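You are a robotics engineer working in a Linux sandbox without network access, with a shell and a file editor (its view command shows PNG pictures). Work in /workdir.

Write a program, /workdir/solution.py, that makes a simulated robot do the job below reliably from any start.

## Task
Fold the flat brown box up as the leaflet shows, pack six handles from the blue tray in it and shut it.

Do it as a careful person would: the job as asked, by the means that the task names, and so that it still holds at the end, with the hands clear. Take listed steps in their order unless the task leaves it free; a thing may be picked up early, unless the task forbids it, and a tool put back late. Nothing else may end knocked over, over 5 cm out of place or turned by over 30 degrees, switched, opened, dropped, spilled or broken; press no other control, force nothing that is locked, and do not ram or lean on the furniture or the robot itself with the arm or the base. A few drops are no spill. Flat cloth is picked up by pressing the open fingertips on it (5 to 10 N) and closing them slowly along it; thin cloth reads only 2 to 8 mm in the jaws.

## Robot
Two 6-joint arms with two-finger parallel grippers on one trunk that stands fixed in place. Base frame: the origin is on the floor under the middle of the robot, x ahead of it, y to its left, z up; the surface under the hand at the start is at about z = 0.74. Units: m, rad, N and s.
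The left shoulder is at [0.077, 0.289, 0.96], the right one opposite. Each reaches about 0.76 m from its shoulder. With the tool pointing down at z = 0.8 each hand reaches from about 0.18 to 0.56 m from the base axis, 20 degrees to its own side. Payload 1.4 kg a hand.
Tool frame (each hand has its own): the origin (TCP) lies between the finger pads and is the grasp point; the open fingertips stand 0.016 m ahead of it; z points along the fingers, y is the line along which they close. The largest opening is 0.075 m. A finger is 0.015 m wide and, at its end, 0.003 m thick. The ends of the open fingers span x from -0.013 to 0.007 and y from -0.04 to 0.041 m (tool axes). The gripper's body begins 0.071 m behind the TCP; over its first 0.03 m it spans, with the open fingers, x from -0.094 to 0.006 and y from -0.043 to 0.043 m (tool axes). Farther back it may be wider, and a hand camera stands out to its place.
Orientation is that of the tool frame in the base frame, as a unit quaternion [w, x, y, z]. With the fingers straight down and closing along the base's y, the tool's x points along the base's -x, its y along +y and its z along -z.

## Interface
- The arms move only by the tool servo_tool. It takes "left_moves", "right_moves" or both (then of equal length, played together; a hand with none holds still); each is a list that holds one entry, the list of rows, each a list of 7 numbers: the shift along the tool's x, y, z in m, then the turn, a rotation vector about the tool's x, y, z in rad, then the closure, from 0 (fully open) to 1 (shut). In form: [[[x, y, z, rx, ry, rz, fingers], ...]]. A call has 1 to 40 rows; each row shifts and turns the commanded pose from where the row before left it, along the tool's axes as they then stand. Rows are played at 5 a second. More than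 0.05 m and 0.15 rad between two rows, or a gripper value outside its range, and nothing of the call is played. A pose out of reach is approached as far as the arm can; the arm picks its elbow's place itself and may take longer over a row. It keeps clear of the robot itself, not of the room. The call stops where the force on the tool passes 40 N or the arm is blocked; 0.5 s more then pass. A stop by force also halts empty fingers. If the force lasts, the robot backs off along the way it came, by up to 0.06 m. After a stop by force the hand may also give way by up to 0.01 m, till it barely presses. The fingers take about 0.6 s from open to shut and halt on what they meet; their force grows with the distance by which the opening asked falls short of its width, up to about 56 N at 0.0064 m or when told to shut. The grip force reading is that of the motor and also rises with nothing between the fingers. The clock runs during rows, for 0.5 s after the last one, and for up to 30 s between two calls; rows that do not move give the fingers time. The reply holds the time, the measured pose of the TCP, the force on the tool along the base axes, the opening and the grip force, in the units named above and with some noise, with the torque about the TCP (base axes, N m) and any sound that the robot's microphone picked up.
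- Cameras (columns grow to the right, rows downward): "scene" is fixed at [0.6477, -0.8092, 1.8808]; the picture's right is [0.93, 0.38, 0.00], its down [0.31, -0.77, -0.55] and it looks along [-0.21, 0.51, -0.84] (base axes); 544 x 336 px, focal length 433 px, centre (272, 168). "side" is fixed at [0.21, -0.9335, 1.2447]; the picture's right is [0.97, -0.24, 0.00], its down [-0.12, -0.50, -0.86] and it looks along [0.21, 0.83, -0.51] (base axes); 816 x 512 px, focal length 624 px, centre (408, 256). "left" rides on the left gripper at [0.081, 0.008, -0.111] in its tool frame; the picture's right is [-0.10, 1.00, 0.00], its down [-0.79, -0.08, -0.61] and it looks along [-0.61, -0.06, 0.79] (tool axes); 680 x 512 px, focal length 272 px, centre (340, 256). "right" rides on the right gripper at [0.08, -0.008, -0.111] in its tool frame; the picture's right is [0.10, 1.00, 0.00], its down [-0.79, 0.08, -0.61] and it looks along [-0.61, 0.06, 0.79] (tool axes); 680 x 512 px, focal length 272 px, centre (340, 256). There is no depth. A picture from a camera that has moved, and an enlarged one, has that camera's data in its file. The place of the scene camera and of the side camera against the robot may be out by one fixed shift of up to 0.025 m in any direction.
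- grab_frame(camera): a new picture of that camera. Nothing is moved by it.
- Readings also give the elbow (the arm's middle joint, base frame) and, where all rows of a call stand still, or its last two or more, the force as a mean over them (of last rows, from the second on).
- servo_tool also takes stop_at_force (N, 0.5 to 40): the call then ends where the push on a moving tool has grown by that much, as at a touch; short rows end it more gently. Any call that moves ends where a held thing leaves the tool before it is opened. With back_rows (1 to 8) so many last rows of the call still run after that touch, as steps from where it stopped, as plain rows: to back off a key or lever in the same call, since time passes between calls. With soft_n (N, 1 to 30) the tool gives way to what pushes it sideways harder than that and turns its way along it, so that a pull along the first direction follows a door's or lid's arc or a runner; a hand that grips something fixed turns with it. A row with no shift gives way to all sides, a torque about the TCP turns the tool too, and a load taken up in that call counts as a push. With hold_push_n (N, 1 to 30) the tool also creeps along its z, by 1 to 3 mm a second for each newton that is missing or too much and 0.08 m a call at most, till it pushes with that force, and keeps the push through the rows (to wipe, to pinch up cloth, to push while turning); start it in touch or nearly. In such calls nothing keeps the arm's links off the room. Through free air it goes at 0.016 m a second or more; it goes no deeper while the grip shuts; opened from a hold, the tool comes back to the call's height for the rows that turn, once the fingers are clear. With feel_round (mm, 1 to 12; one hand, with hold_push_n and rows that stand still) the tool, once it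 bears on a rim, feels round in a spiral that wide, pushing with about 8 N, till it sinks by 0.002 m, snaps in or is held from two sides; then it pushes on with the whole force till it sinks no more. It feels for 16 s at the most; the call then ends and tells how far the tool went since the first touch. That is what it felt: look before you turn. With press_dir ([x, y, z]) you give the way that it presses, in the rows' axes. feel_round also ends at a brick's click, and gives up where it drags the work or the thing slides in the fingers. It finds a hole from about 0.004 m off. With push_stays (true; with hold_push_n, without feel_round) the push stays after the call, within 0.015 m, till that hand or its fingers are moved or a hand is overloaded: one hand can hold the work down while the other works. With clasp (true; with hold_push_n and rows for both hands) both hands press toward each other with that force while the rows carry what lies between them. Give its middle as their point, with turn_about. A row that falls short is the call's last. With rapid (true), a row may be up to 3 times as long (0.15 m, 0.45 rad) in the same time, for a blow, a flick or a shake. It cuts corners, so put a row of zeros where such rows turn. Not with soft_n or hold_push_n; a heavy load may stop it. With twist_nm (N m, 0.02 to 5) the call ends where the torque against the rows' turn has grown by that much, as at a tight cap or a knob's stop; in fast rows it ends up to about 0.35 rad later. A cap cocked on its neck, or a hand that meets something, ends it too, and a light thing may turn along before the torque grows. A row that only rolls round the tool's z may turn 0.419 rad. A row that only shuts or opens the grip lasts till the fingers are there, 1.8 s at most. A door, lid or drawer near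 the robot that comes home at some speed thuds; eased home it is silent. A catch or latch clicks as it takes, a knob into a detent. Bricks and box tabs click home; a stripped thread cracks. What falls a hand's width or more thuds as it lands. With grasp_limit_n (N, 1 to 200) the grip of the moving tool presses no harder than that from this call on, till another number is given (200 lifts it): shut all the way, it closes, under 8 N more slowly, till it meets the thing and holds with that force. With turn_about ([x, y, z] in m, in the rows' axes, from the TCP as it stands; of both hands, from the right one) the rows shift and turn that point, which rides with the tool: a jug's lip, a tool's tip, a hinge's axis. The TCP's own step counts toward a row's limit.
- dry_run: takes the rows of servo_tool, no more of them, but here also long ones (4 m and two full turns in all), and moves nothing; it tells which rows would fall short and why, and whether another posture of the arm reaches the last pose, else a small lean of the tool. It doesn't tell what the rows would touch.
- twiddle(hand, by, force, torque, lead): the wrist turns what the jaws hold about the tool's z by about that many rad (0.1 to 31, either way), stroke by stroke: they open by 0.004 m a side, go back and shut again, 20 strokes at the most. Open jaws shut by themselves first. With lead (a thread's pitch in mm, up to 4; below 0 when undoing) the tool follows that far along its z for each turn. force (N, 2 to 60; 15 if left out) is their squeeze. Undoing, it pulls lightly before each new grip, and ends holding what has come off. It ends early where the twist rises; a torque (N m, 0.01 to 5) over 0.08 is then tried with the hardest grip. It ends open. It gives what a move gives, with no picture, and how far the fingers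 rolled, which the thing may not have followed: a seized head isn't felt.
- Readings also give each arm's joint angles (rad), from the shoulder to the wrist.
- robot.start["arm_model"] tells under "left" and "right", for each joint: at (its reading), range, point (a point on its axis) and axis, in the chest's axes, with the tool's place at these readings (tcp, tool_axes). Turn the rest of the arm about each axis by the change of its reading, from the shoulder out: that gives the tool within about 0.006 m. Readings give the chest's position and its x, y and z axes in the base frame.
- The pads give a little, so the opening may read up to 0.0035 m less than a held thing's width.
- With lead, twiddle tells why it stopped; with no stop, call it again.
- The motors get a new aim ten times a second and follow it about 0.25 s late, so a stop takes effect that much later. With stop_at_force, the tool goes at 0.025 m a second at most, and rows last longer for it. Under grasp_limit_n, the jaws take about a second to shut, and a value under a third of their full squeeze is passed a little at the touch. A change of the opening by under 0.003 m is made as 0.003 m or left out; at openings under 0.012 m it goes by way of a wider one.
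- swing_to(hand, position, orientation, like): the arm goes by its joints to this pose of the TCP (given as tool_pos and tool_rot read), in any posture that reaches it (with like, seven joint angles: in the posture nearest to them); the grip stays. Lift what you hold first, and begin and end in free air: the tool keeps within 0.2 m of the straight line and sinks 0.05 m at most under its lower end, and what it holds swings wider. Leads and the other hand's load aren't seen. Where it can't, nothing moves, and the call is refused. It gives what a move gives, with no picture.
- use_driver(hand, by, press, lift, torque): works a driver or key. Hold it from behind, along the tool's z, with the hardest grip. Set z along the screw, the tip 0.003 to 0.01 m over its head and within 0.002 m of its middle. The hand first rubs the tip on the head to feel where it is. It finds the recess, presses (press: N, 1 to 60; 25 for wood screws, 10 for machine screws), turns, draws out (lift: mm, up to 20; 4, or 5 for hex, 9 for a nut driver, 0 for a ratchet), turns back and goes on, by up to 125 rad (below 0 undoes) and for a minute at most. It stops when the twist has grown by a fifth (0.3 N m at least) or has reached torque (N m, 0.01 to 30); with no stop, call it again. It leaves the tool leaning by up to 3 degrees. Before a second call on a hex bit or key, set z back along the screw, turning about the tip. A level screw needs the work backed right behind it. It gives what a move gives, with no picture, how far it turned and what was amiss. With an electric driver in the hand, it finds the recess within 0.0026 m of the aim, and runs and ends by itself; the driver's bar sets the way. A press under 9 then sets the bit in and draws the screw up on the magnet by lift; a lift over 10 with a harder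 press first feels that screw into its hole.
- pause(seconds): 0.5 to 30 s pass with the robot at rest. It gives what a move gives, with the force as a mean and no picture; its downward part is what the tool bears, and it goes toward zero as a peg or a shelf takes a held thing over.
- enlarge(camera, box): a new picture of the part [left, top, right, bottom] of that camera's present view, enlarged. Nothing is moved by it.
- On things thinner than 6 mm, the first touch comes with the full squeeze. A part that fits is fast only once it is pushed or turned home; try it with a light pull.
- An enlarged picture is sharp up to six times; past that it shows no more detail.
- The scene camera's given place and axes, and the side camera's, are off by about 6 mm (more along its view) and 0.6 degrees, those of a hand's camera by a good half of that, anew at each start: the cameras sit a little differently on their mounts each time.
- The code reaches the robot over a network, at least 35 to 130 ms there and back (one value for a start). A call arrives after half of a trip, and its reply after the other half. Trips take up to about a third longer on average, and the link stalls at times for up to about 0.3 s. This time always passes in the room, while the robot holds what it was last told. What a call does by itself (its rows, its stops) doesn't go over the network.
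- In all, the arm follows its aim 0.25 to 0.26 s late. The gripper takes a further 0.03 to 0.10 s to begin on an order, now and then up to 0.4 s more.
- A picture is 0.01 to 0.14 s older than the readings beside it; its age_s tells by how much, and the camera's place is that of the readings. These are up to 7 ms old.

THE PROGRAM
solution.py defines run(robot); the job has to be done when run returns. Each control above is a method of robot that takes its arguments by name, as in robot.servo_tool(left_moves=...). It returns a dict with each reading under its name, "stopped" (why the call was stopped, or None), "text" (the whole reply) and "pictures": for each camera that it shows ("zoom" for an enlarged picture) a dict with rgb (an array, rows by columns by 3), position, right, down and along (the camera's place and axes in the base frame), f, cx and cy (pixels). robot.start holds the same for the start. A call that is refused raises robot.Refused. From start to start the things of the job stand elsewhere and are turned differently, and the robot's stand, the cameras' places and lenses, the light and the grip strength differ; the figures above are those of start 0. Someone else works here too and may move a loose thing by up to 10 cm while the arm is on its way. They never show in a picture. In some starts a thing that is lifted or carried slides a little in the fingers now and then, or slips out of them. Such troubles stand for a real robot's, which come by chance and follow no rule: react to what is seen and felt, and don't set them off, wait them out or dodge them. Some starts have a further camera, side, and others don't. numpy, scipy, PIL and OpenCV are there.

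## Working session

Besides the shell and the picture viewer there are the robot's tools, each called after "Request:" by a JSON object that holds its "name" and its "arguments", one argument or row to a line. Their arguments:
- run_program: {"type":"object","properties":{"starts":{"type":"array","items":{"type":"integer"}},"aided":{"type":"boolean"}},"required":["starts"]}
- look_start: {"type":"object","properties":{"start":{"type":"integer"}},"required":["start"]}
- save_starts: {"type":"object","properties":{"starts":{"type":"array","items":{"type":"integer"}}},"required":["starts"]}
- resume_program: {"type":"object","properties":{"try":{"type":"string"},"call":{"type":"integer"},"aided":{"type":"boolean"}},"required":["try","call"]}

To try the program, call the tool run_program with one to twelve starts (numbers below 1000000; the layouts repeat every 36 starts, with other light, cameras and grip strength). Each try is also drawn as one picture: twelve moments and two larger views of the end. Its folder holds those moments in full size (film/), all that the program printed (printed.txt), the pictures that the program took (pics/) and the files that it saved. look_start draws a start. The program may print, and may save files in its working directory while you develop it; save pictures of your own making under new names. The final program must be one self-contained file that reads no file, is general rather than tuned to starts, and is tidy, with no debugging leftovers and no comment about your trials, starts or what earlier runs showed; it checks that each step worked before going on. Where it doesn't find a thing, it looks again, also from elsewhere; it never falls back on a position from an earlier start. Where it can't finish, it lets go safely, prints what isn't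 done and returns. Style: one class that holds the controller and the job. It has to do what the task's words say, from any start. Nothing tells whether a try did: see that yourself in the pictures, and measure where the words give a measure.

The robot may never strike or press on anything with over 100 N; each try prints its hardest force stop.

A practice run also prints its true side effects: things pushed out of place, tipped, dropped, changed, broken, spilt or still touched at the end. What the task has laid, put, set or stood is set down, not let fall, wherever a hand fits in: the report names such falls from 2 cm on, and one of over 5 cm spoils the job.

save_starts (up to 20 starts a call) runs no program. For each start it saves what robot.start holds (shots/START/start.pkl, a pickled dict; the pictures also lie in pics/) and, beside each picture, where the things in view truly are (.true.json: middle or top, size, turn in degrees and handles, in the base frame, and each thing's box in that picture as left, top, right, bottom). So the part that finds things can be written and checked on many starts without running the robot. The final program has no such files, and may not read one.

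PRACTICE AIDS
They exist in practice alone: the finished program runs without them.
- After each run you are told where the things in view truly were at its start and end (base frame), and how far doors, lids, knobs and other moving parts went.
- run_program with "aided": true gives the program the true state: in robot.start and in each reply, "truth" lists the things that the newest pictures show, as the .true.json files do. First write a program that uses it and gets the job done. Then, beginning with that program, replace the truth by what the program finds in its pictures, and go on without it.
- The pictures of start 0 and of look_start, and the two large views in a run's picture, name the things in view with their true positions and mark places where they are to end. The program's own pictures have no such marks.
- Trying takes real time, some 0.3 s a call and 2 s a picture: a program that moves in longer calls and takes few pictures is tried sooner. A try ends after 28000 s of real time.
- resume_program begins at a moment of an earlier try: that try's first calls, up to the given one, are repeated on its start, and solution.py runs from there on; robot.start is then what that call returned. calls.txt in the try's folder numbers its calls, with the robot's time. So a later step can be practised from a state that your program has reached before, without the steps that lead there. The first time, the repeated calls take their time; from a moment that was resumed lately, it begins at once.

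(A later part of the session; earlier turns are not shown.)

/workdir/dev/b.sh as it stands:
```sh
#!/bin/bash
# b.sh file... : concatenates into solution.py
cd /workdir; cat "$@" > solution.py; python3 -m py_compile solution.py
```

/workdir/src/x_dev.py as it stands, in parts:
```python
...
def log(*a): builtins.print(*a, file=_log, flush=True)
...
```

```bash
cd /workdir; cat > dev/logs.sh <<'E'
#!/bin/bash
# logs.sh [grep -v pattern]: logs of the newest run call
cd /workdir; N=$(ls runs | tail -1 | cut -c1-3); for r in runs/${N}_*; do echo "== $r"; grep -v "${1:-^-- ck}" $r/log.txt | cut -c1-${2:-160}; done
E
bash dev/logs.sh
```

```text
== runs/064_start0
   survey  0.225
pinned  l #26 [-25 57 3] F -2 -1 13  
planted r #29 far side [65 -2 -2|140 -3 -5] F 3 1 16 gap 74.8 g 0 
shut    r #30 far side [66 -3 -2|132 -3 -5] F 6 1 16 gap 65.9 g 16 
   NOTE 31 right hand out of reach, approached as far as the arm can: row 4 (row 4: the arm would meet the other arm; short by 0.005 m and 0.017 rad)
off     r #33 nipped [67 -1 0|138 -3 -4] F 5 1 11 gap 70.7 g 2 box 385 -232 0 t0 
planted r #38 far side [58 -5 -9|131 -6 -14] F 11 1 29 gap 73.7 g 0 
shut    r #39 far side [57 -6 -9|128 -7 -13] F 11 1 29 gap 71.0 g 15 
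off     r #42 nipped [63 -2 6|133 -3 0] F 3 -0 9 gap 70.5 g 2 box 385 -232 0 t0 
planted r #47 far side [53 -5 -6|128 -5 -11] F 2 -0 28 gap 74.5 g 0 
shut    r #48 far side [64 -6 -8|128 -6 -11] F 5 3 26 gap 64.0 g 10 
   NOTE 49 right hand out of reach, approached as far as the arm can: row 7 (row 7: the arm would meet the other arm; short by 0.008 m and 0.017 rad) | stopped 
off     r #51 nipped [66 4 38|136 5 35] F -4 -0 1 gap 70.2 g 0 box 385 -232 0 t0 fs=8
st      r #57 lifted [68 -7 36|108 -7 29] F 6 -1 -2 gap 40.5 g 3 box 375 -234 -2 t0 fs=46
st      r #66 over [7 -1 22|47 -1 21] F 5 -1 8 gap 40.5 g 3 box 373 -234 -3 t0 fs=139 ffe=-8 fbe=-8
   jump [-12.  -3.  -2.]
off     r #72 far side [70 9 95|111 12 95] F -1 1 0 gap 40.2 g 0 box 373 -234 -3 t0 fs=81 ffe=-1 fbe=-1
   tight  left -9
   NOTE 75 left hand out of reach, approached as far as the arm can: row 17 (row 17: the arm would meet the other arm; short by 0.044 m and 0.017 rad)
   NOTE 76 left hand out of reach, approached as far as the arm can: row 1 (row 1: the arm would meet the other arm; short by 0.042 m and 0.017 rad)
pinned  l #76 [26 53 143] F 0 1 -0  
planted r #80 near side [-66 2 1|-141 2 -2] F -1 -1 14 gap 75.1 g 0 
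shut    r #81 near side [-67 1 1|-135 1 -2] F -3 -0 14 gap 68.3 g 14 
   NOTE 82 right hand out of reach, approached as far as the arm can: row 2 (row 2: the arm would meet the other arm; short by 0.017 m and 0.052 rad)
off     r #84 nipped [-80 0 7|-151 -0 9] F -2 -2 0 gap 70.7 g 0 box 372 -234 -3 t0 
planted r #89 near side [-69 1 -0|-143 1 -3] F -1 0 19 gap 74.5 g 0 
shut    r #90 near side [-69 1 -1|-134 1 -3] F -4 -0 23 gap 65.1 g 15 
   NOTE 91 right hand out of reach, approached as far as the arm can: row 2 (row 2: the arm would meet the other arm; short by 0.014 m and 0.052 rad) | the righ
off     r #93 nipped [-74 -2 14|-144 -2 13] F 0 -2 -3 gap 70.2 g 0 box 371 -234 -3 t0 
planted r #98 near side [-66 4 0|-140 4 -3] F 0 -1 14 gap 74.8 g 0 
shut    r #99 near side [-68 3 -0|-135 2 -3] F -1 2 12 gap 67.2 g 11 
   NOTE 100 right hand out of reach, approached as far as the arm can: row 2 (row 2: the arm would meet the other arm; short by 0.015 m and 0.052 rad) | the rig
off     r #102 nipped [-66 -3 32|-136 -3 28] F 2 0 -2 gap 70.2 g 0 box 371 -234 -3 t0 
planted r #107 near side [-66 1 0|-141 1 -2] F -2 -1 14 gap 74.8 g 0 
shut    r #108 near side [-68 1 0|-135 1 -2] F -2 1 13 gap 67.0 g 13 
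   NOTE 109 right hand out of reach, approached as far as the arm can: row 2 (row 2: the arm would meet the other arm; short by 0.015 m and 0.052 rad) | the rig
off     r #111 nipped [-74 -3 22|-144 -3 22] F 2 2 -2 gap 69.9 g 0 box 370 -234 -2 t0 
   NOTE 112 right hand out of reach, approached as far as the arm can: row 1 (row 1: the arm would meet the other arm; short by 0.018 m and 0.087 rad)
   NOTE 113 right hand out of reach, approached as far as the arm can: row 1 (row 1: the arm would meet the other arm; short by 0.005 m and 0.07 rad)
   NOTE 114 right hand out of reach, approached as far as the arm can: row 1 (row 1: the arm would meet the other arm; short by 0.008 m and 0.105 rad)
   NOTE 115 right hand out of reach, approached as far as the arm can: row 1 (row 1: the arm would meet the other arm; short by 0.011 m and 0.122 rad)
   NOTE 116 right hand out of reach, approached as far as the arm can: row 1 (row 1: the arm would meet the other arm; short by 0.011 m and 0.122 rad)
st      r #117 lifted [-89 -1 22|-129 -1 21] F 1 -1 -2 gap 40.0 g 0 box 370 -234 -2 t0 
   NOTE 118 right hand out of reach, approached as far as the arm can: row 1 (row 1: the arm would meet the other arm; short by 0.026 m and 0.122 rad)
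   NOTE 119 right hand out of reach, approached as far as the arm can: row 1 (row 1: the arm would meet the other arm; short by 0.036 m and 0.14 rad)
   NOTE 120 right hand out of reach, approached as far as the arm can: row 1 (row 1: the arm would meet the other arm; short by 0.028 m and 0.105 rad)
   NOTE 121 right hand out of reach, approached as far as the arm can: row 1 (row 1: the arm would meet the other arm; short by 0.03 m and 0.087 rad)
   NOTE 122 right hand out of reach, approached as far as the arm can: row 1 (row 1: the arm would meet the other arm; short by 0.02 m and 0.052 rad)
   NOTE 123 right hand out of reach, approached as far as the arm can: row 1 (row 1: the arm would meet the other arm; short by 0.032 m and 0.087 rad)
   NOTE 124 right hand out of reach, approached as far as the arm can: row 1 (row 1: the arm would meet the other arm; short by 0.037 m and 0.087 rad)
   NOTE 125 right hand out of reach, approached as far as the arm can: row 1 (row 1: the arm would meet the other arm; short by 0.038 m and 0.105 rad)
st      r #126 over [-75 1 29|-114 1 26] F -0 -1 -0 gap 40.0 g 0 box 370 -234 -2 t0 
   NOTE 128 right hand out of reach, approached as far as the arm can: row 1 (row 1: the arm would meet the other arm; short by 0.045 m and 0.105 rad)
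   NOTE 129 right hand out of reach, approached as far as the arm can: row 1 (row 1: the arm would meet the other arm; short by 0.01 m and 0.087 rad)
   tight  left -8
off     r #132 near side [-74 2 30|-114 2 27] F -1 0 0 gap 40.0 g 0 box 370 -234 -2 t0 
   tight  left -7
   NOTE 136 stopped in row 11 (left hand): the arm was blocked (hand on something outside); the commanded pose is now the measured one
pinned  l #136 [22 50 6] F 1 -0 1  
planted r #140 near side [-66 1 1|-141 1 -2] F 1 -0 16 gap 74.8 g 0 
shut    r #141 near side [-68 0 1|-135 0 -2] F -4 -0 14 gap 67.8 g 13 
   NOTE 142 right hand out of reach, approached as far as the arm can: row 3 (row 3: the arm would meet the other arm; short by 0.012 m and 0.035 rad)
off     r #144 nipped [-71 0 2|-140 -0 0] F 0 2 1 gap 69.7 g 0 box 369 -234 -3 t0 ns=6
planted r #149 near side [-64 4 -0|-139 4 -4] F -1 1 30 gap 74.8 g 0 
shut    r #150 near side [-66 3 -1|-137 3 -4] F -6 -2 30 gap 70.7 g 16 
   NOTE 151 right hand out of reach, approached as far as the arm can: row 3 (row 3: the arm would meet the other arm; short by 0.016 m and 0.052 rad)
off     r #153 nipped [-66 5 12|-136 6 9] F 2 1 -1 gap 70.2 g 0 box 367 -234 -3 t0 ns=9
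st      r #159 lifted [-39 14 56|-77 15 44] F 3 1 -1 gap 40.2 g 0 box 393 -238 -2 t0 
   NOTE 165 right hand out of reach, approached as far as the arm can: row 1 (row 1: the arm would meet the other arm; short by 0.012 m and 0.017 rad)
   NOTE 166 right hand out of reach, approached as far as the arm can: row 1 (row 1: the arm would meet the other arm; short by 0.022 m and 0.07 rad)
   NOTE 167 right hand out of reach, approached as far as the arm can: row 1 (row 1: the arm would meet the other arm; short by 0.029 m and 0.07 rad)
st      r #168 over [-9 9 48|-49 9 44] F -2 -0 1 gap 40.2 g 0 box 393 -238 -2 t0 
   NOTE 170 right hand out of reach, approached as far as the arm can: row 1 (row 1: the arm would meet the other arm; short by 0.013 m and 0.087 rad)
   tight  left -5
   jump [23. -3.  2.]
off     r #174 near side [-54 -3 135|-94 -2 132] F 0 0 -1 gap 40.2 g 0 box 393 -237 -2 t0 
UNFINISHED x
== runs/064_start2
   survey  0.49
   survey  0.495
   arrange  no place
pinned  l #35 [-25 40 1] F -1 -1 14  
planted r #39 far side [65 -22 -3|139 -23 -7] F 5 2 17 gap 74.7 g 0 
shut    r #40 far side [65 -23 -3|131 -24 -7] F 6 1 17 gap 66.9 g 12 
off     r #43 nipped [69 -19 27|139 -19 25] F -6 -1 1 gap 69.9 g 0 box 499 -175 -13 t0 fs=13
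   NOTE 48 stopped in row 2 (right hand): the force on the tool passed its limit at 40 N (the readings are from after the stop); the commanded pose is now the m
st      r #49 lifted [86 -18 8|124 -18 1] F 5 1 -0 gap 39.1 g 0 box 502 -177 -11 t0 fs=4
st      r #58 over [-11 -32 7|28 -31 3] F 4 -1 8 gap 39.3 g 1 box 502 -177 -11 t0 fs=8
off     r #64 far side [42 -31 68|81 -32 65] F 2 -0 -0 gap 39.1 g 0 box 502 -177 -11 t0 
   survey  0.5
   arrange  no place
pinned  l #77 [-25 40 1] F 1 -3 13  
   NOTE 82 stopped in row 13 (right hand): the force on the tool passed its limit at 40 N (the readings are from after the stop); the commanded pose is now the 
st      r #83 lifted [82 -19 10|121 -19 5] F -1 -1 -0 gap 39.3 g 0 box 503 -178 -11 t0 
st      r #92 over [-25 -31 9|14 -30 4] F 4 -1 7 gap 39.6 g 0 box 503 -178 -11 t0 
off     r #98 far side [49 -19 100|88 -19 98] F -1 -1 0 gap 39.3 g 0 box 503 -178 -11 t0 
UNFINISHED x
== runs/064_start3
   survey  0.225
   NOTE 26 stopped in row 11 (left hand): the arm was blocked (hand on something outside); the commanded pose is now the measured one
pinned  l #26 [-44 51 9] F 0 -0 1  
planted r #30 far side [65 -2 -0|140 -2 -4] F 3 0 19 gap 74.8 g 0 
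shut    r #31 far side [65 -2 0|132 -2 -4] F 4 1 20 gap 66.8 g 14 
off     r #34 nipped [71 4 22|141 3 20] F -1 -0 1 gap 70.4 g 0 box 419 -297 0 t0 fs=14
st      r #40 lifted [68 -7 28|109 -7 22] F 8 -2 -1 gap 40.8 g 3 box 407 -301 -2 t0 fs=41
st      r #49 over [-20 -5 8|20 -5 3] F 0 -2 3 gap 40.4 g 1 box 318 -287 -8 t0 fs=32
   jump [-103.   13.  -10.]
   lost 
   survey  0.23
   arrange  [ 314. -281.  -11.] 0.49 -> [ 360. -270.   15.] 0.59
   jump [ -9.  -6. -19.]
off     r #76 carried [ 353. -274.   -5.] [34 -62 71|8 9 71] F 1 0 -0 gap 75.2 g 0 box 354 -274 -5 t0 fs=28
pinned  l #80 [-26 58 4] F -1 -1 13  
st      r #85 lifted [69 2 37|108 2 31] F 8 -1 1 gap 39.6 g 2 box 354 -274 -5 t0 fs=59
st      r #94 over [11 1 23|50 0 23] F 6 1 10 gap 39.6 g 2 box 354 -274 -5 t0 fs=143 ffe=-17 fbe=-17
off     r #100 far side [59 2 90|98 2 90] F 1 0 -0 gap 39.2 g 0 box 354 -274 -5 t0 fs=84 ffe=-8 fbe=-8
   survey  0.225
   arrange  [ 352. -275.   -5.] 0.06 -> [ 380. -270.   10.] 0.40
hold    r #115 [88 -0 20|90 -0 19] F -1 1 -1 gap 2.0 g 52 
off     r #124 carried [ 381. -271.   10.] [72 0 68|102 0 68] F 1 -0 0 gap 30.0 g 0 box 382 -270 11 t0 
   NOTE 128 stopped in row 11 (left hand): the arm was blocked (hand on something outside); the commanded pose is now the measured one
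pinned  l #128 [42 54 4] F 0 1 1  
planted r #133 near side [-67 3 3|-142 1 -0] F 1 0 18 gap 74.8 g 0 
shut    r #134 near side [-69 2 2|-136 2 0] F -2 2 19 gap 67.6 g 14 
off     r #137 nipped [-68 2 24|-138 1 21] F 2 -1 0 gap 70.0 g 0 box 380 -270 11 t0 fs=70 ns=15
st      r #141 lifted [-54 -2 40|-94 -2 31] F -3 -1 -4 gap 40.4 g 2 box 407 -267 12 t4 ns=36
st      r #150 over [8 8 22|-32 7 18] F -2 1 1 gap 40.0 g 1 box 477 -251 9 t2 ns=23
   jump [98. 19. -1.]
   lost 
   survey  0.225
   arrange  [ 479. -249.    8.] -0.24 -> [ 430. -260.   15.] 0.27
   jump [11.  1. -3.]
off     r #178 carried [ 443. -257.   10.] [-2 -74 74|-8 1 75] F 0 -0 -0 gap 75.2 g 0 box 444 -257 11 t0 ns=17
   tight  left -1
   NOTE 181 left hand out of reach, approached as far as the arm can: row 15 (row 15: the arm would meet the other arm; short by 0.016 m and 0.035 rad)
   NOTE 182 left hand out of reach, approached as far as the arm can: row 1 (row 1: the arm would meet the other arm; short by 0.015 m and 0.0 rad)
pinned  l #182 [32 63 149] F 1 -1 -0  
   NOTE 187 right hand out of reach, approached as far as the arm can: row 13 (row 13: the arm would meet the other arm; short by 0.006 m and 0.0 rad)
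st      r #188 lifted [-30 4 49|-67 3 37] F 0 -0 -0 gap 38.8 g 0 box 500 -260 3 t0 
   NOTE 189 right hand out of reach, approached as far as the arm can: row 1 (row 1: the arm would meet the other arm; short by 0.003 m and 0.087 rad)
   NOTE 190 right hand out of reach, approached as far as the arm can: row 1 (row 1: the arm would meet the other arm; short by 0.007 m and 0.122 rad)
   NOTE 191 right hand out of reach, approached as far as the arm can: row 1 (row 1: the arm would meet the other arm; short by 0.003 m and 0.122 rad)
   NOTE 192 right hand out of reach, approached as far as the arm can: row 1 (row 1: the arm would meet the other arm; short by 0.001 m and 0.105 rad)
   NOTE 193 right hand out of reach, approached as far as the arm can: row 1 (row 1: the arm would meet the other arm; short by 0.008 m and 0.14 rad)
   NOTE 194 right hand out of reach, approached as far as the arm can: row 1 (row 1: the arm would meet the other arm; short by 0.016 m and 0.122 rad)
   NOTE 195 right hand out of reach, approached as far as the arm can: row 1 (row 1: the arm would meet the other arm; short by 0.025 m and 0.105 rad)
   NOTE 196 right hand out of reach, approached as far as the arm can: row 1 (row 1: the arm would meet the other arm; short by 0.032 m and 0.087 rad)
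st      r #197 over [-30 4 50|-66 2 37] F -0 -0 -0 gap 38.8 g 0 box 500 -260 3 t0 
   NOTE 199 right hand out of reach, approached as far as the arm can: row 1 (row 1: the arm would meet the other arm; short by 0.007 m and 0.122 rad)
   jump [57. -3. -7.]
   lost 
UNFINISHED x
== runs/064_start7
   survey  0.345
   survey  0.345
   arrange  [ 405. -168.   13.] -0.01 -> [ 400. -180.    5.] 0.29
   jump [-5.  4.  6.]
off     r #38 carried [ 403. -173.   12.] [-5 -75 69|3 -0 69] F -0 1 1 gap 75.0 g 0 box 403 -173 12 t0 
pinned  l #42 [-28 55 2] F -3 -0 13  
planted r #46 far side [65 -2 -1|140 -2 -5] F 3 1 19 gap 74.8 g 0 
shut    r #47 far side [65 0 -1|132 0 -4] F 5 2 18 gap 67.2 g 15 
off     r #50 nipped [66 0 22|136 0 19] F -7 -0 1 gap 69.6 g 0 box 404 -173 12 t0 fs=14
st      r #55 lifted [76 0 32|115 1 26] F 7 -1 -1 gap 40.2 g 3 box 404 -174 12 t0 fs=50
st      r #64 over [13 -1 24|53 -1 23] F 6 1 10 gap 40.2 g 2 box 403 -174 12 t0 fs=142 ffe=-16 fbe=-16
off     r #70 far side [66 2 93|106 2 92] F 1 0 -0 gap 39.6 g 0 box 403 -174 12 t0 fs=83 ffe=-6 fbe=-6
   survey  0.37
   arrange  no place
pinned  l #83 [41 56 -5] F 3 -2 14  
planted r #86 near side [-67 1 2|-142 1 -1] F -0 -1 18 gap 74.8 g 0 
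shut    r #87 near side [-67 -0 2|-135 -0 -1] F -2 0 17 gap 68.0 g 15 
   NOTE 88 right hand out of reach, approached as far as the arm can: row 5 (row 5: the arm would meet the other arm; short by 0.007 m and 0.017 rad)
off     r #90 nipped [-69 -1 2|-139 -1 -1] F -4 2 30 gap 70.8 g 1 box 403 -173 12 t0 fs=66 ns=15 ffe=-10
   NOTE 92 stopped in row 2 (right hand): the force on the tool passed its limit at 59 N (the readings are from after the stop); the commanded pose is now the m
st      r #96 lifted [-28 14 53|-65 14 41] F 1 -1 0 gap 39.2 g 0 box 450 -169 3 t0 ns=17 ffe=-7
st      r #105 over [10 10 22|-29 10 18] F -1 -0 -1 gap 39.2 g 0 box 450 -169 3 t0 
   tight  left 4
   jump [46.  5. -8.]
   lost 
   survey  0.385
   arrange  no place
   tight  left -10
   NOTE 128 stopped in row 11 (left hand): the arm was blocked (hand on something outside); the commanded pose is now the measured one
pinned  l #128 [24 51 6] F -0 -0 -1  
st      r #133 lifted [-53 6 37|-91 6 28] F -3 1 -2 gap 39.2 g 0 box 483 -176 -4 t2 fs=69 ns=34
   NOTE 136 right hand out of reach, approached as far as the arm can: row 1 (row 1: the arm would meet the other arm; short by 0.007 m and 0.017 rad)
   NOTE 137 right hand out of reach, approached as far as the arm can: row 1 (row 1: the arm would meet the other arm; short by 0.013 m and 0.087 rad)
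   NOTE 138 right hand out of reach, approached as far as the arm can: row 1 (row 1: the arm would meet the other arm; short by 0.026 m and 0.087 rad)
   NOTE 139 right hand out of reach, approached as far as the arm can: row 1 (row 1: the arm would meet the other arm; short by 0.024 m and 0.017 rad)
   NOTE 140 right hand out of reach, approached as far as the arm can: row 1 (row 1: the arm would meet the other arm; short by 0.033 m and 0.017 rad)
   NOTE 141 right hand out of reach, approached as far as the arm can: row 1 (row 1: the arm would meet the other arm; short by 0.037 m and 0.017 rad)
st      r #142 over [-37 5 45|-76 5 40] F 0 -1 0 gap 39.0 g 0 box 483 -176 -4 t0 ns=15
   NOTE 144 right hand out of reach, approached as far as the arm can: row 1 (row 1: the arm would meet the other arm; short by 0.015 m and 0.087 rad)
   NOTE 145 right hand out of reach, approached as far as the arm can: row 1 (row 1: the arm would meet the other arm; short by 0.004 m and 0.0 rad)
   NOTE 146 left hand out of reach, approached as far as the arm can: row 1 (row 1: the arm would meet the other arm; short by 0.006 m and 0.035 rad)
   tight  left -12
   NOTE 147 left hand out of reach, approached as far as the arm can: row 1 (row 1: the arm would meet the other arm; short by 0.039 m and 0.0 rad)
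   jump [33. -3. -7.]
   lost 
   tight  left -12
   NOTE 155 left hand out of reach, approached as far as the arm can: row 1 (row 1: the arm would meet the other arm; short by 0.039 m and 0.0 rad)
UNFINISHED x
```

```bash
cd /workdir; ls; ls src dev; wc -l src/*.py; cat src/b.sh
```

```text
__pycache__
dev
pics
runs
shots
solution.py
src
start0
dev:
b.sh
body.pkl
cal.py
col.py
e1.py
e2.py
e3.py
e4.py
e5.py
e6.py
e7.py
e8.py
e9.py
ex.py
f1.py
f2.py
f3.py
f4.py
feas.py
feas2.py
feas3.py
last.sh
lay.pkl
lay.py
layouts.json
lib.py
logs.sh
mock.py
mont.py
off.py
prim.py
reach.py
reach2.py
resume.txt
rig.py
src_old
st_5_ajar.pkl
st_5_closing.pkl
st_5_ears.pkl
st_5_front.pkl
st_5_leftcal.pkl
st_5_lid45.pkl
st_5_lidfree.pkl
st_5_lidup.pkl
st_5_pinned.pkl
st_5_pressed.pkl
st_5_sides.pkl
st_5_slid.pkl
st_5_under.pkl
st_5_walled.pkl
st_5_wings.pkl
top.py
tru.py
trueB.pkl
util.py
vis.py
vis0.py

src:
a_geo.py
b.sh
b_vis.py
c_ctl.py
d_job.py
e1.py
e2.py
e2_front.py
e3.py
e4.py
e5.py
e6.py
x_dev.py
  185 src/a_geo.py
  275 src/b_vis.py
  311 src/c_ctl.py
  493 src/d_job.py
   10 src/e1.py
   59 src/e2.py
   59 src/e2_front.py
   23 src/e3.py
   32 src/e4.py
    5 src/e5.py
    6 src/e6.py
  100 src/x_dev.py
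 1558 total
#!/bin/bash
cd /workdir/src; cat a_geo.py b_vis.py c_ctl.py d_job.py "$@" > ../solution.py; python3 -m py_compile ../solution.py
```

```bash
cd /workdir; cat src/a_geo.py src/b_vis.py
```

```text
"""Folds a flat mailer box, packs the six handles from the blue tray into it and shuts it.

Lengths are in metres and hinge angles in degrees, except where a name or a docstring says millimetres.
The box frame has its origin on the table under the middle of the base, u toward the side wall that is
farther from the robot, v toward the front wall and z up.
"""
import collections
import itertools

import cv2
import numpy as np
from scipy.ndimage import map_coordinates
from scipy.spatial.transform import Rotation

A, inv, norm, rad, deg = np.array, np.linalg.inv, np.linalg.norm, np.radians, np.degrees
TABLE = 0.74
UP = A([0, 0, 1.0])


# ---------------------------------------------------------------- geometry

def mm(*values):
    return A(values, float) / 1000


def unit(vector):
    return A(vector, float) / norm(vector)


def rot(vector):
    return Rotation.from_rotvec(A(vector, float)).as_matrix()


def rotvec(R):
    return Rotation.from_matrix(R).as_rotvec()


def pose(point=(0, 0, 0), R=np.eye(3)):
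    T = np.eye(4)
    T[:3, :3], T[:3, 3] = R, point
    return T


def move(T, points):
    return A(points) @ T[:3, :3].T + T[:3, 3]


def turn_about(point, vector):
    R = rot(vector)
    return pose(point - R @ point, R)


def axes(z, x):
    z = unit(z)
    x = unit(A(x, float) - np.dot(x, z) * z)
    return np.c_[x, np.cross(z, x), z]


def raised(T, millimetres):
    return pose(UP * millimetres / 1000) @ T


def difference(T, T0):
    """The shift and the turn that lead from T0 to T, in the axes that both are given in."""
    return np.r_[T[:3, 3] - T0[:3, 3], rotvec(T[:3, :3] @ T0[:3, :3].T)]


def nudged(T, change):
    return pose(T[:3, 3] + change[:3], rot(change[3:]) @ T[:3, :3])


def place_pose(place):
    return pose([place[0], place[1], TABLE], rot(UP * place[2]))


# ---------------------------------------------------------------- the arms

HANDS = ('left', 'right')
SHOULDER = {'left': A([0.06, 0.3, 0.96]), 'right': A([0.06, -0.3, 0.96])}
UPPER_ARM, FOREARM, FOREARM_BEND = 0.264, 0.2523, 0.2405
WRIST_RANGE = A([1.536, 1.536, 2.059])
STIFFNESS = A([80, 80, 80, 10, 10, 10.0])
TIP = pose([0, 0, 0.016])
PLATE_CORNER = A([0.18, 0.845])


def forward(hand, q):
    """The TCP's pose for the six joint angles."""
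    out, across = A([np.cos(q[0]), np.sin(q[0]), 0]), A([-np.sin(q[0]), np.cos(q[0]), 0])
    way = lambda pitch: np.sin(pitch) * out + np.cos(pitch) * UP
    link = way(q[1] + q[2] + q[3])
    wrist = SHOULDER[hand] + 0.02 * out + UPPER_ARM * way(q[1]) + FOREARM * way(q[1] + q[2] - FOREARM_BEND) + 0.074 * link
    z = np.cos(q[4]) * link + np.sin(q[4]) * across
    x = rot(z * q[5]) @ np.cross(across, link)
    return pose(wrist + 0.1665 * z + 0.044 * x, np.c_[x, np.cross(z, x), z])


def joint_angles(hand, T):
    """The joint angles for one or many poses of the TCP, the room left to the limits and the slack in the arm."""
    x, z = T[..., :3, 0], T[..., :3, 2]
    wrist = T[..., :3, 3] - 0.1665 * z - 0.044 * x - SHOULDER[hand]
    heading = np.arctan2(wrist[..., 1], wrist[..., 0])
    out = np.stack([np.cos(heading), np.sin(heading), 0 * heading], -1)
    dot = lambda a, b: np.sum(a * b, -1)
    pitch = np.arctan2(dot(z, out), z[..., 2]) % (2 * np.pi)
    ahead, above = dot(wrist, out) - 0.02 - 0.074 * np.sin(pitch), wrist[..., 2] - 0.074 * np.cos(pitch)
    span = np.hypot(ahead, above)
    bend = np.arccos(np.clip((span ** 2 - UPPER_ARM ** 2 - FOREARM ** 2) / (2 * UPPER_ARM * FOREARM), -1, 1))
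    lift = np.arctan2(ahead, above) - np.arctan2(FOREARM * np.sin(bend), UPPER_ARM + FOREARM * np.cos(bend))
    level = np.cos(pitch)[..., None] * out - np.sin(pitch)[..., None] * UP
    q = np.stack([heading, lift, bend + FOREARM_BEND, pitch - lift - bend - FOREARM_BEND,
                  np.arcsin(np.clip(dot(z, np.cross(UP, out)), -1, 1)), np.arctan2(dot(np.cross(level, x), z), dot(level, x))], -1)
    slack = UPPER_ARM + FOREARM - span
    return q, np.minimum.reduce([(WRIST_RANGE - abs(q[..., 3:])).min(-1), 3.05 - q[..., 2], 8 * slack]), slack


def posture(hand, T):
    """The joint angles for a pose of the TCP, with the joints' places and the Jacobian there."""
    q, room, slack = joint_angles(hand, T)
    out, across = A([np.cos(q[0]), np.sin(q[0]), 0]), A([-np.sin(q[0]), np.cos(q[0]), 0])
    way = lambda pitch: np.sin(pitch) * out + np.cos(pitch) * UP
    shoulder, link = SHOULDER[hand] + 0.02 * out, way(q[1:4].sum())
    wrist = move(T, [-0.044, 0, -0.1665])
    joints = A([SHOULDER[hand], shoulder, shoulder + UPPER_ARM * way(q[1]), wrist - 0.074 * link, wrist, wrist])
    shafts = A([UP, across, across, across, np.cross(link, across), T[:3, 2]])
    return dict(q=q, J=np.c_[np.cross(shafts, T[:3, 3] - joints), shafts].T, joints=joints, room=float(room), slack=slack)


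def eased(hand, T):
    """The pose, leant toward the shoulder about the TCP as far as the arm needs to reach it."""
    for _ in range(30):
        arm = posture(hand, T)
        if arm['slack'] > 0.012:
            break
        T = turn_about(T[:3, 3], -rad(1.5) * arm['J'][3:, 1]) @ T
    return T


# An arm's errors: the offsets of its six joint readings, and a shift of the whole arm.
JOINT_OFFSET = rad([0, -1.7, 2.3, 0, 0, 0])
JOINT_SPREAD = rad([0.5, 0.5, 0.5, 2.5, 2.5, 2.5])
SAG, SAG_LEVER = A([0, 0.09, -0.03, 0.09, 0.09, 0]), A([0, 0.33, 0.2, 0.03, 0, 0])
FINGER_SET = pose(mm(-1.1, -0.3, 0.7))


def sag(T, J):
    """How far each joint bends under the hand's weight, beyond what is usual."""
    weight = np.r_[-UP, np.cross(UP, T[:3, :3] @ [-0.04, 0, -0.1])]
    return SAG * (J.T @ weight - SAG_LEVER)


def true_tool(hand, reading, errors):
    """Where the TCP is when it is read at this pose."""
    arm = posture(hand, reading)
    return pose(errors[6:]) @ forward(hand, arm['q'] + errors[:6] + sag(reading, arm['J'])) @ FINGER_SET


HAND_BALLS = A([
    (0, 0, 8, 7), (-4, 0, -8, 11), (-14, 0, -2, 6), (-22, 0, -14, 8), (-8, 0, -28, 17), (-32, 0, -32, 11),
    (-12, 0, -50, 25), (-45, 0, -50, 22),
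    (-78, 0, -52, 17), (-12, 25, -75, 20), (-12, -25, -75, 20), (-45, 25, -75, 20), (-45, -25, -75, 20),
    (-78, 25, -78, 20), (-78, -25, -78, 20), (-44, 0, -110, 34), (-44, 0, -145, 34), (-44, 0, -178, 34),
    (20, 0, -118, 10), (50, 0, -115, 10), (80, 0, -111, 20)]) / 1000


def arm_balls(hand, T):
    """Balls (x, y, z, radius) that cover the hand and its arm."""
    arm = posture(hand, T)
    _, shoulder, elbow, knuckle, wrist, _ = arm['joints']
    shaft, back = arm['J'][3:, 4], np.cross(unit(knuckle - elbow), arm['J'][3:, 3])
    balls = [[*(wrist + 0.05 * shaft), 0.035], [*(knuckle + 0.045 * shaft + 0.02 * unit(wrist - knuckle)), 0.03],
             [*knuckle, 0.04]]
    balls += [[*(elbow + (knuckle - elbow) * t + back * 0.058 * (1 - t)), 0.035] for t in np.linspace(0, 0.85, 6)]
    balls += [[*(shoulder + (elbow - shoulder) * t), 0.042] for t in np.linspace(0.4, 1, 4)]
    return np.vstack([np.c_[move(T, HAND_BALLS[:, :3]), HAND_BALLS[:, 3]], balls])


def clearance(balls, others):
    return float((norm(balls[:, None, :3] - others[None, :, :3], axis=2) - balls[:, None, 3] - others[None, :, 3]).min())


def body_clearance(balls):
    """How far the balls stay from the plate that the arms stand on."""
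    return float((norm(np.maximum(balls[:, [0, 2]] - PLATE_CORNER, 0), axis=1) - balls[:, 3]).min())


# ---------------------------------------------------------------- the blank

CARD = 0.0028


def blank_panels():
    """The panels of the blank: parent, a point of the crease, the way out from it, outline (mm)."""
    both = lambda half: half + [(-u, v) for u, v in half[::-1]]
    table = {
        'base': (None, (0, 0), 0, both([(86.5, -76.5), (86.5, 76.5)])),
        'front': ('base', (0, 76.5), 90, both([(88, 76.5), (88, 124.7)])),
        'rim': ('front', (0, 124.7), 90, both([(83.3, 124.7), (83, 131.5)])),
        'inner': ('rim', (0, 131.5), 90, both([(83, 131.5), (80.3, 176.5)])),
        'back': ('base', (0, -76.5), -90, both([(86.5, -124.7), (86.5, -76.5)])),
        'lid': ('back', (0, -124.7), -90, both([(82, -267), (82, -124.7)])),
        'flap': ('lid', (0, -267), -90, both([(64.7, -305), (77, -267)])),
    }
    for name, k in (('far', 1), ('near', -1)):
        flip = lambda points: [(k * u, v) for u, v in points][::k]
        table[name + ' side'] = ('base', (k * 86.5, 0), 90 - 90 * k,
                                 flip([(86.5, -73.1), (134.4, -73.1), (134.4, 73.1), (86.5, 73.1)]))
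        table[name + ' front ear'] = (name + ' side', (k * 110, 73.1), 90,
                                      flip([(89.5, 73.1), (132, 73.1), (132, 113), (122, 132), (89.5, 132)]))
        table[name + ' back ear'] = (name + ' side', (k * 110, -73.1), -90,
                                     flip([(89.5, -127), (122, -127), (132, -107), (132, -73.1), (89.5, -73.1)]))
        table[name + ' wing'] = ('lid', (k * 82, -200), 90 - 90 * k,
                                 flip([(82, -258), (121.3, -243), (121.3, -173), (113, -156), (105, -143),
                                       (95, -133), (82, -127.5)]))
    panels = {}
    for name, (parent, point, way, outline) in table.items():
        corners = np.c_[A(outline) / 1000, np.full(len(outline), CARD / 2)]
        panels[name] = dict(parent=parent, point=A([point[0] / 1000, point[1] / 1000, CARD / 2]), way=rad(way),
                            axis=np.cross(rot(UP * rad(way))[:, 0], UP), corners=corners,
                            chain=(panels[parent]['chain'] + [name]) if parent else [])
    return panels


PANELS = blank_panels()
NAMES = list(PANELS)
HINGES = NAMES[1:]


def edge_samples(step=0.005):
    """Points along every panel's outline and along the slots: place, direction, panel, kind."""
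    rows = []
    for k, (name, panel) in enumerate(PANELS.items()):
        creases = [p for n, p in PANELS.items() if p['parent'] and name in (n, p['parent'])]
        lines = [(a, b, None) for a, b in zip(panel['corners'], np.roll(panel['corners'], -1, 0))]
        if name == 'base':
            lines += [(A([u, 0.0698, CARD]), A([u + 0.034, 0.0698, CARD]), SLOT) for u in (-0.064, 0.030)]
        for a, b, kind in lines:
            length = norm(b - a)
            folded = any(max(norm(np.cross(q - p['point'], p['axis'])) for q in (a, b)) < 0.001
                         for p in creases)
            count = int(length / step)
            for t in (np.arange(count) + 0.5) / max(count, 1):
                point = a + (b - a) * t
                if name == 'inner' and point[1] > 0.176 and 0.03 < abs(point[0]) < 0.064:
                    point = point + [0, 0.0025, 0]
                rows.append([*point, *(b - a) / length, k, kind or (CREASE if folded else CUT)])
    rows = A(rows)
    return rows[:, :3], rows[:, 3:6], rows[:, 6].astype(int), rows[:, 7].astype(int)


CREASE, CUT, SLOT = range(3)
EDGE_POINT, EDGE_WAY, EDGE_PANEL, EDGE_KIND = edge_samples()


def carried_by(hinge):
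    return [k for k, name in enumerate(NAMES) if hinge in PANELS[name]['chain']]


def panel_poses(B, angles):
    """For each panel, the map from the flat blank to where it is now."""
    poses = {'base': B}
    for name in HINGES:
        panel = PANELS[name]
        poses[name] = poses[panel['parent']] @ turn_about(panel['point'], panel['axis'] * rad(angles[name]))
    return poses


def behind(lengths, angles, short, roll):
    """Where a leaning fingertip backs a row of panels, this far short of their end (mm, in the first crease's frame)."""
    way = lambda angle: A([np.cos(rad(angle)), np.sin(rad(angle))])
    totals = np.cumsum(angles)
    end = [0, 1.4] + way(totals) @ lengths
    return end - short * way(max(totals[-1], 100 + roll)) + 1.4 * way(totals[-1] - 90)


def card_hits(poses, eye, points):
    """For each panel, how far along the ray from eye to each point it is met (1 is at the point)."""
    hits = np.full((len(NAMES), len(points)), np.inf)
    for k, name in enumerate(NAMES):
        back = inv(poses[name])
        origin = move(back, eye)
        rays = move(back, points) - origin
        t = (CARD / 2 - origin[2]) / np.where(abs(rays[:, 2]) < 1e-9, 1e-9, rays[:, 2])
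        flat = origin[:2] + rays[:, :2] * t[:, None]
        corners = PANELS[name]['corners'][:, :2]
        sides = np.roll(corners, -1, 0) - corners
        inward = np.c_[-sides[:, 1], sides[:, 0]]
        inside = (flat @ inward.T >= np.sum(corners * inward, 1)).all(1) & (t > 0)
        hits[k, inside] = t[inside]
    return hits


def prepare(picture):
    """Adds the colour planes that the searches use."""
    rgb = cv2.GaussianBlur(picture['rgb'].astype(np.float32), (0, 0), 0.8)
    red, green, blue = rgb[..., 0], rgb[..., 1], rgb[..., 2]
    orange = (red - blue > 0.64 * red + 2) & (green < 0.63 * red)
    brown = (red - blue > 0.2 * red + 3) & (green > blue) & ~orange
    return dict(picture, hue=(green - (red + blue) / 2) / np.maximum(red - blue, 8), light=np.log(rgb.mean(2) + 6),
                brown=brown, orange=orange, blue=blue - red > 0.3 * blue + 5, wood=red - blue > 0.33 * red,
                other=cv2.dilate((~brown).astype(np.uint8), np.ones((5, 5), np.uint8)))


def pixels(view, C, points):
    local = (A(points) - C[:3, 3]) @ C[:3, :3]
    return local[..., :2] / np.maximum(local[..., 2:], 1e-3) * view['f'] + [view['cx'], view['cy']]


def sample(plane, uv, order=1, outside=None):
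    extra = dict(mode='nearest') if outside is None else dict(mode='constant', cval=outside)
    return map_coordinates(plane, [uv[..., 1] - 0.5, uv[..., 0] - 0.5], order=order, **extra)


def visible_edges(view, C, B, angles, only=None):
    """The card's edges that this camera should see: outlines against the table, and cut edges before card."""
    poses = panel_poses(B, angles)
    index = np.arange(len(EDGE_KIND)) if only is None else np.flatnonzero(np.isin(EDGE_PANEL, only))
    T = A([poses[name] for name in NAMES])[EDGE_PANEL[index]]
    point = np.einsum('nij,nj->ni', T[:, :3, :3], EDGE_POINT[index]) + T[:, :3, 3]
    way, normal = np.einsum('nij,nj->ni', T[:, :3, :3], EDGE_WAY[index]), T[:, :3, 2]
    eye = C[:3, 3]
    ray = point - eye
    across = np.cross(way, ray)
    across /= norm(across, axis=1, keepdims=True)
    across *= np.sign(np.sum(across * np.cross(way, normal), 1) + 1e-12)[:, None]
    rim = point + normal * (CARD / 2 * np.sign(np.sum(normal * across, 1)))[:, None]
    distance = norm(ray, axis=1)
    hidden = card_hits(poses, eye, point)
    hidden[EDGE_PANEL[index], np.arange(len(index))] = np.inf
    seen = (hidden.min(0) > 1 - 0.004 / distance) & (ray @ C[:3, 2] > 0.04)
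    beyond = np.minimum(*[card_hits(poses, eye, rim + across * gap).min(0) for gap in (0.0012, 0.004)])
    kind = EDGE_KIND[index]
    outline = np.isinf(beyond) & (kind != SLOT)
    before_card = (kind == SLOT) | ((kind == CUT) & np.isfinite(beyond) & ((beyond - 1) * distance > 0.008))
    point = np.where(outline[:, None], rim, point)
    uv = pixels(view, C, point)
    along = pixels(view, C, point + way * 1e-4) - uv
    scale = norm(along, axis=1) / 1e-4
    along /= scale[:, None] * 1e-4 + 1e-12
    out = np.c_[-along[:, 1], along[:, 0]]
    out *= np.sign(np.sum(out * (pixels(view, C, point + across * 1e-4) - uv), 1))[:, None]
    keep = seen & (outline | before_card) & (sample(view['other'], uv, 0, 1) == 0)
    found = dict(point=point, uv=uv, along=along, out=out, outline=outline, panel=EDGE_PANEL[index],
                 worth=np.clip(scale * 0.005 / 5, 0, 1))
    return {key: value[keep] for key, value in found.items()}, poses


def edge_response(view, edges, reach):
    """How much like the expected edge the picture looks across each one; 1 is a clear edge."""
    offsets = np.arange(-reach - 4, reach + 4.01, 0.5)
    line = edges['uv'][:, None] + offsets[None, :, None] * edges['out'][:, None]
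    band = line[None] + A([-2.0, 0, 2.0])[:, None, None, None] * edges['along'][None, :, None]
    hue, light = sample(view['hue'], band).mean(0), sample(view['light'], band).mean(0)
    run = lambda plane, kernel: cv2.filter2D(plane, -1, A([kernel], np.float32), borderType=cv2.BORDER_REPLICATE)
    step = run(hue, np.r_[np.ones(4), 0, -np.ones(4)] / 4) / 0.05
    dark = np.minimum(run(light, np.r_[np.ones(4) / 4, np.zeros(2), -np.ones(5) / 5, np.zeros(6)]),
                      run(light, np.r_[np.zeros(6), -np.ones(5) / 5, np.zeros(2), np.ones(4) / 4])) / 0.10
    shade = abs(run(light, np.r_[np.ones(4), 0, -np.ones(4)] / 4)) / 0.25
    response = np.where(edges['outline'][:, None], step, np.maximum(dark, np.minimum(shade, 0.9)))
    response[sample(view['other'], line, 0, 1) > 0] = 0
    return offsets[8:-8], response[:, 8:-8]


def edge_score(view, C, B, angles, only=None, reach=2):
    """Evidence for a state of the box: edges found where it puts them count for it, missing ones against."""
    edges, _ = visible_edges(view, C, B, angles, only)
    if not len(edges['uv']):
        return 0.0
    offsets, response = edge_response(view, edges, reach)
    best = (np.clip(response, 0, 1) * (1 - 0.3 * (offsets / reach) ** 2)).max(1)
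    return float(np.sum((best - 0.45) * edges['worth']))


def fit_box(view, camera, state, cover, angles, free, reaches):
    """Fits the state and the free hinges (name: spread in degrees) to one picture.

    The state ends with the box's place; camera gives the camera's pose for a state.
    """
    count = len(state)
    prior = np.r_[state, rad([angles[name] for name in free])]
    known = np.diag(np.r_[np.zeros(count), rad(list(free.values())) ** -2.0])
    known[:count, :count] = inv(cover)
    x, angles = prior.copy(), dict(angles)
    swings = [difference(camera(state + step), camera(state)) / 1e-5 for step in np.eye(count)[:-3] * 1e-5]
    for reach in reaches:
        C, B = camera(x[:count]), place_pose(x[count - 3:count])
        edges, poses = visible_edges(view, C, B, angles)
        if len(edges['uv']) < 10:
            return None
        miss, strength = edge_misses(view, edges, reach)
        P = edges['point']
        pull = np.stack([np.sum((pixels(view, C, P + e) - edges['uv']) * edges['out'], 1) / 1e-5
                         for e in np.eye(3) * 1e-5], 1)
        motions = [-swing[:3] - np.cross(swing[3:], P - C[:3, 3]) for swing in swings]
        motions += [A([1.0, 0, 0]), A([0, 1.0, 0]), np.cross(UP, P - B[:3, 3])]
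        for name in free:
            T, moved = poses[name], np.isin(edges['panel'], carried_by(name))
            motions.append(np.cross(T[:3, :3] @ PANELS[name]['axis'], P - move(T, PANELS[name]['point'])) * moved[:, None])
        J = np.stack([np.sum(pull * motion, 1) for motion in motions], 1)
        trust = (strength > 0.5) * edges['worth'] * np.where(edges['outline'], 1, 0.3) / max(1.5, reach / 2) ** 2
        change = np.zeros(len(x))
        for _ in range(5):
            weight = trust / (1 + ((miss - J @ change) / max(0.8, reach / 4)) ** 2)
            information = J.T @ (J * weight[:, None]) + known
            change = np.linalg.solve(information, J.T @ (weight * miss) + known @ (prior - x))
        x += change
        angles.update(zip(free, deg(x[count:])))
    good, cover = (strength > 0.5) & (abs(miss - J @ change) < 1.5), inv(information)
    return dict(state=x[:count], cover=cover[:count, :count], angles=angles, edges=edges, ok=good,
                doubts=dict(zip(free, deg(np.sqrt(np.diag(cover)[count:])))),
                good=float(np.sum(good * edges['worth'])), share=float(np.average(good, weights=edges['worth'])))


def edge_misses(view, edges, reach):
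    """How far across itself each edge lies from the likeliest edge in the picture, and how clear that one is."""
    offsets, response = edge_response(view, edges, reach)
    rows, last = np.arange(len(response)), len(offsets) - 2
    j = np.clip((np.minimum(response, 1.0) + 0.1 * response - 0.2 * abs(offsets) / reach).argmax(1), 1, last)
    for _ in range(3):
        j = np.clip(j + (response[rows, j + 1] > response[rows, j]) - (response[rows, j - 1] > response[rows, j]), 1, last)
    a, b, c = response[rows, j - 1], response[rows, j], response[rows, j + 1]
    return offsets[j] + np.clip(0.25 * (a - c) / np.minimum(a - 2 * b + c, -1e-6), -0.5, 0.5), b


FINGER = A([[6.3, 23.3, -60], [6.3, 23.4, -50], [6.3, 15.6, -31], [6.3, 7.5, -12], [6.3, 2.6, 15.3], [6.3, 0, 15.3],
            [-5.7, 0, 15.3], [-23.4, 0, -8], [-42.9, 0, -38]]) / 1000


def fit_mount(view, mount, gap):
    """Corrects the camera's place on the hand by the outline of the open fingers."""
    points, ways = [], []
    for k in (1, -1):
        corners = (FINGER + [0, gap / 2, 0]) * [1, k, 1]
        for a, b, count in zip(corners, corners[1:], (1, 5, 5, 8, 2, 4, 6, 6)):
            points += [a + (b - a) * t for t in (np.arange(count) + 0.5) / count]
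            ways += [unit(b - a) * k] * count
    points, ways = A(points), A(ways)
    light = cv2.GaussianBlur(view['rgb'].max(2).astype(np.float32), (0, 0), 0.6)
    shifted = lambda x: pose(mount[:3, 3] + x[:3], mount[:3, :3] @ rot(x[3:]))
    spread, x = np.r_[[0.003] * 3, [0.0045] * 3], np.zeros(6)
    for reach in (20, 14, 10, 6, 4, 3, 3):
        uv = pixels(view, shifted(x), points)
        along = pixels(view, shifted(x), points + ways * 1e-4) - uv
        out = np.c_[-along[:, 1], along[:, 0]] / norm(along, axis=1, keepdims=True)
        offsets = np.arange(-reach, reach + 0.01, 0.25)
        across = lambda shift: sample(light, uv[:, None] + (offsets + shift)[None, :, None] * out[:, None])
        response = across(1) - across(-1)
        miss, clear = offsets[response.argmax(1)], response.max(1) > 12
        J = np.stack([np.sum((pixels(view, shifted(x + e), points) - uv) * out, 1) / 1e-5 for e in np.eye(6) * 1e-5], 1)
        change = np.zeros(6)
        for _ in range(5):
            weight = clear / 0.36 / (1 + ((miss - J @ change) / max(0.4, reach / 6)) ** 2)
            change = np.linalg.solve(J.T @ (J * weight[:, None]) + np.diag(spread ** -2.0), J.T @ (weight * miss) - x / spread ** 2)
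        x += change
    return shifted(x), int(np.sum(clear & (abs(miss - J @ change) < 1)))


def camera_pose(picture):
    return pose(picture['position'], np.c_[picture['right'], picture['down'], picture['along']])
```

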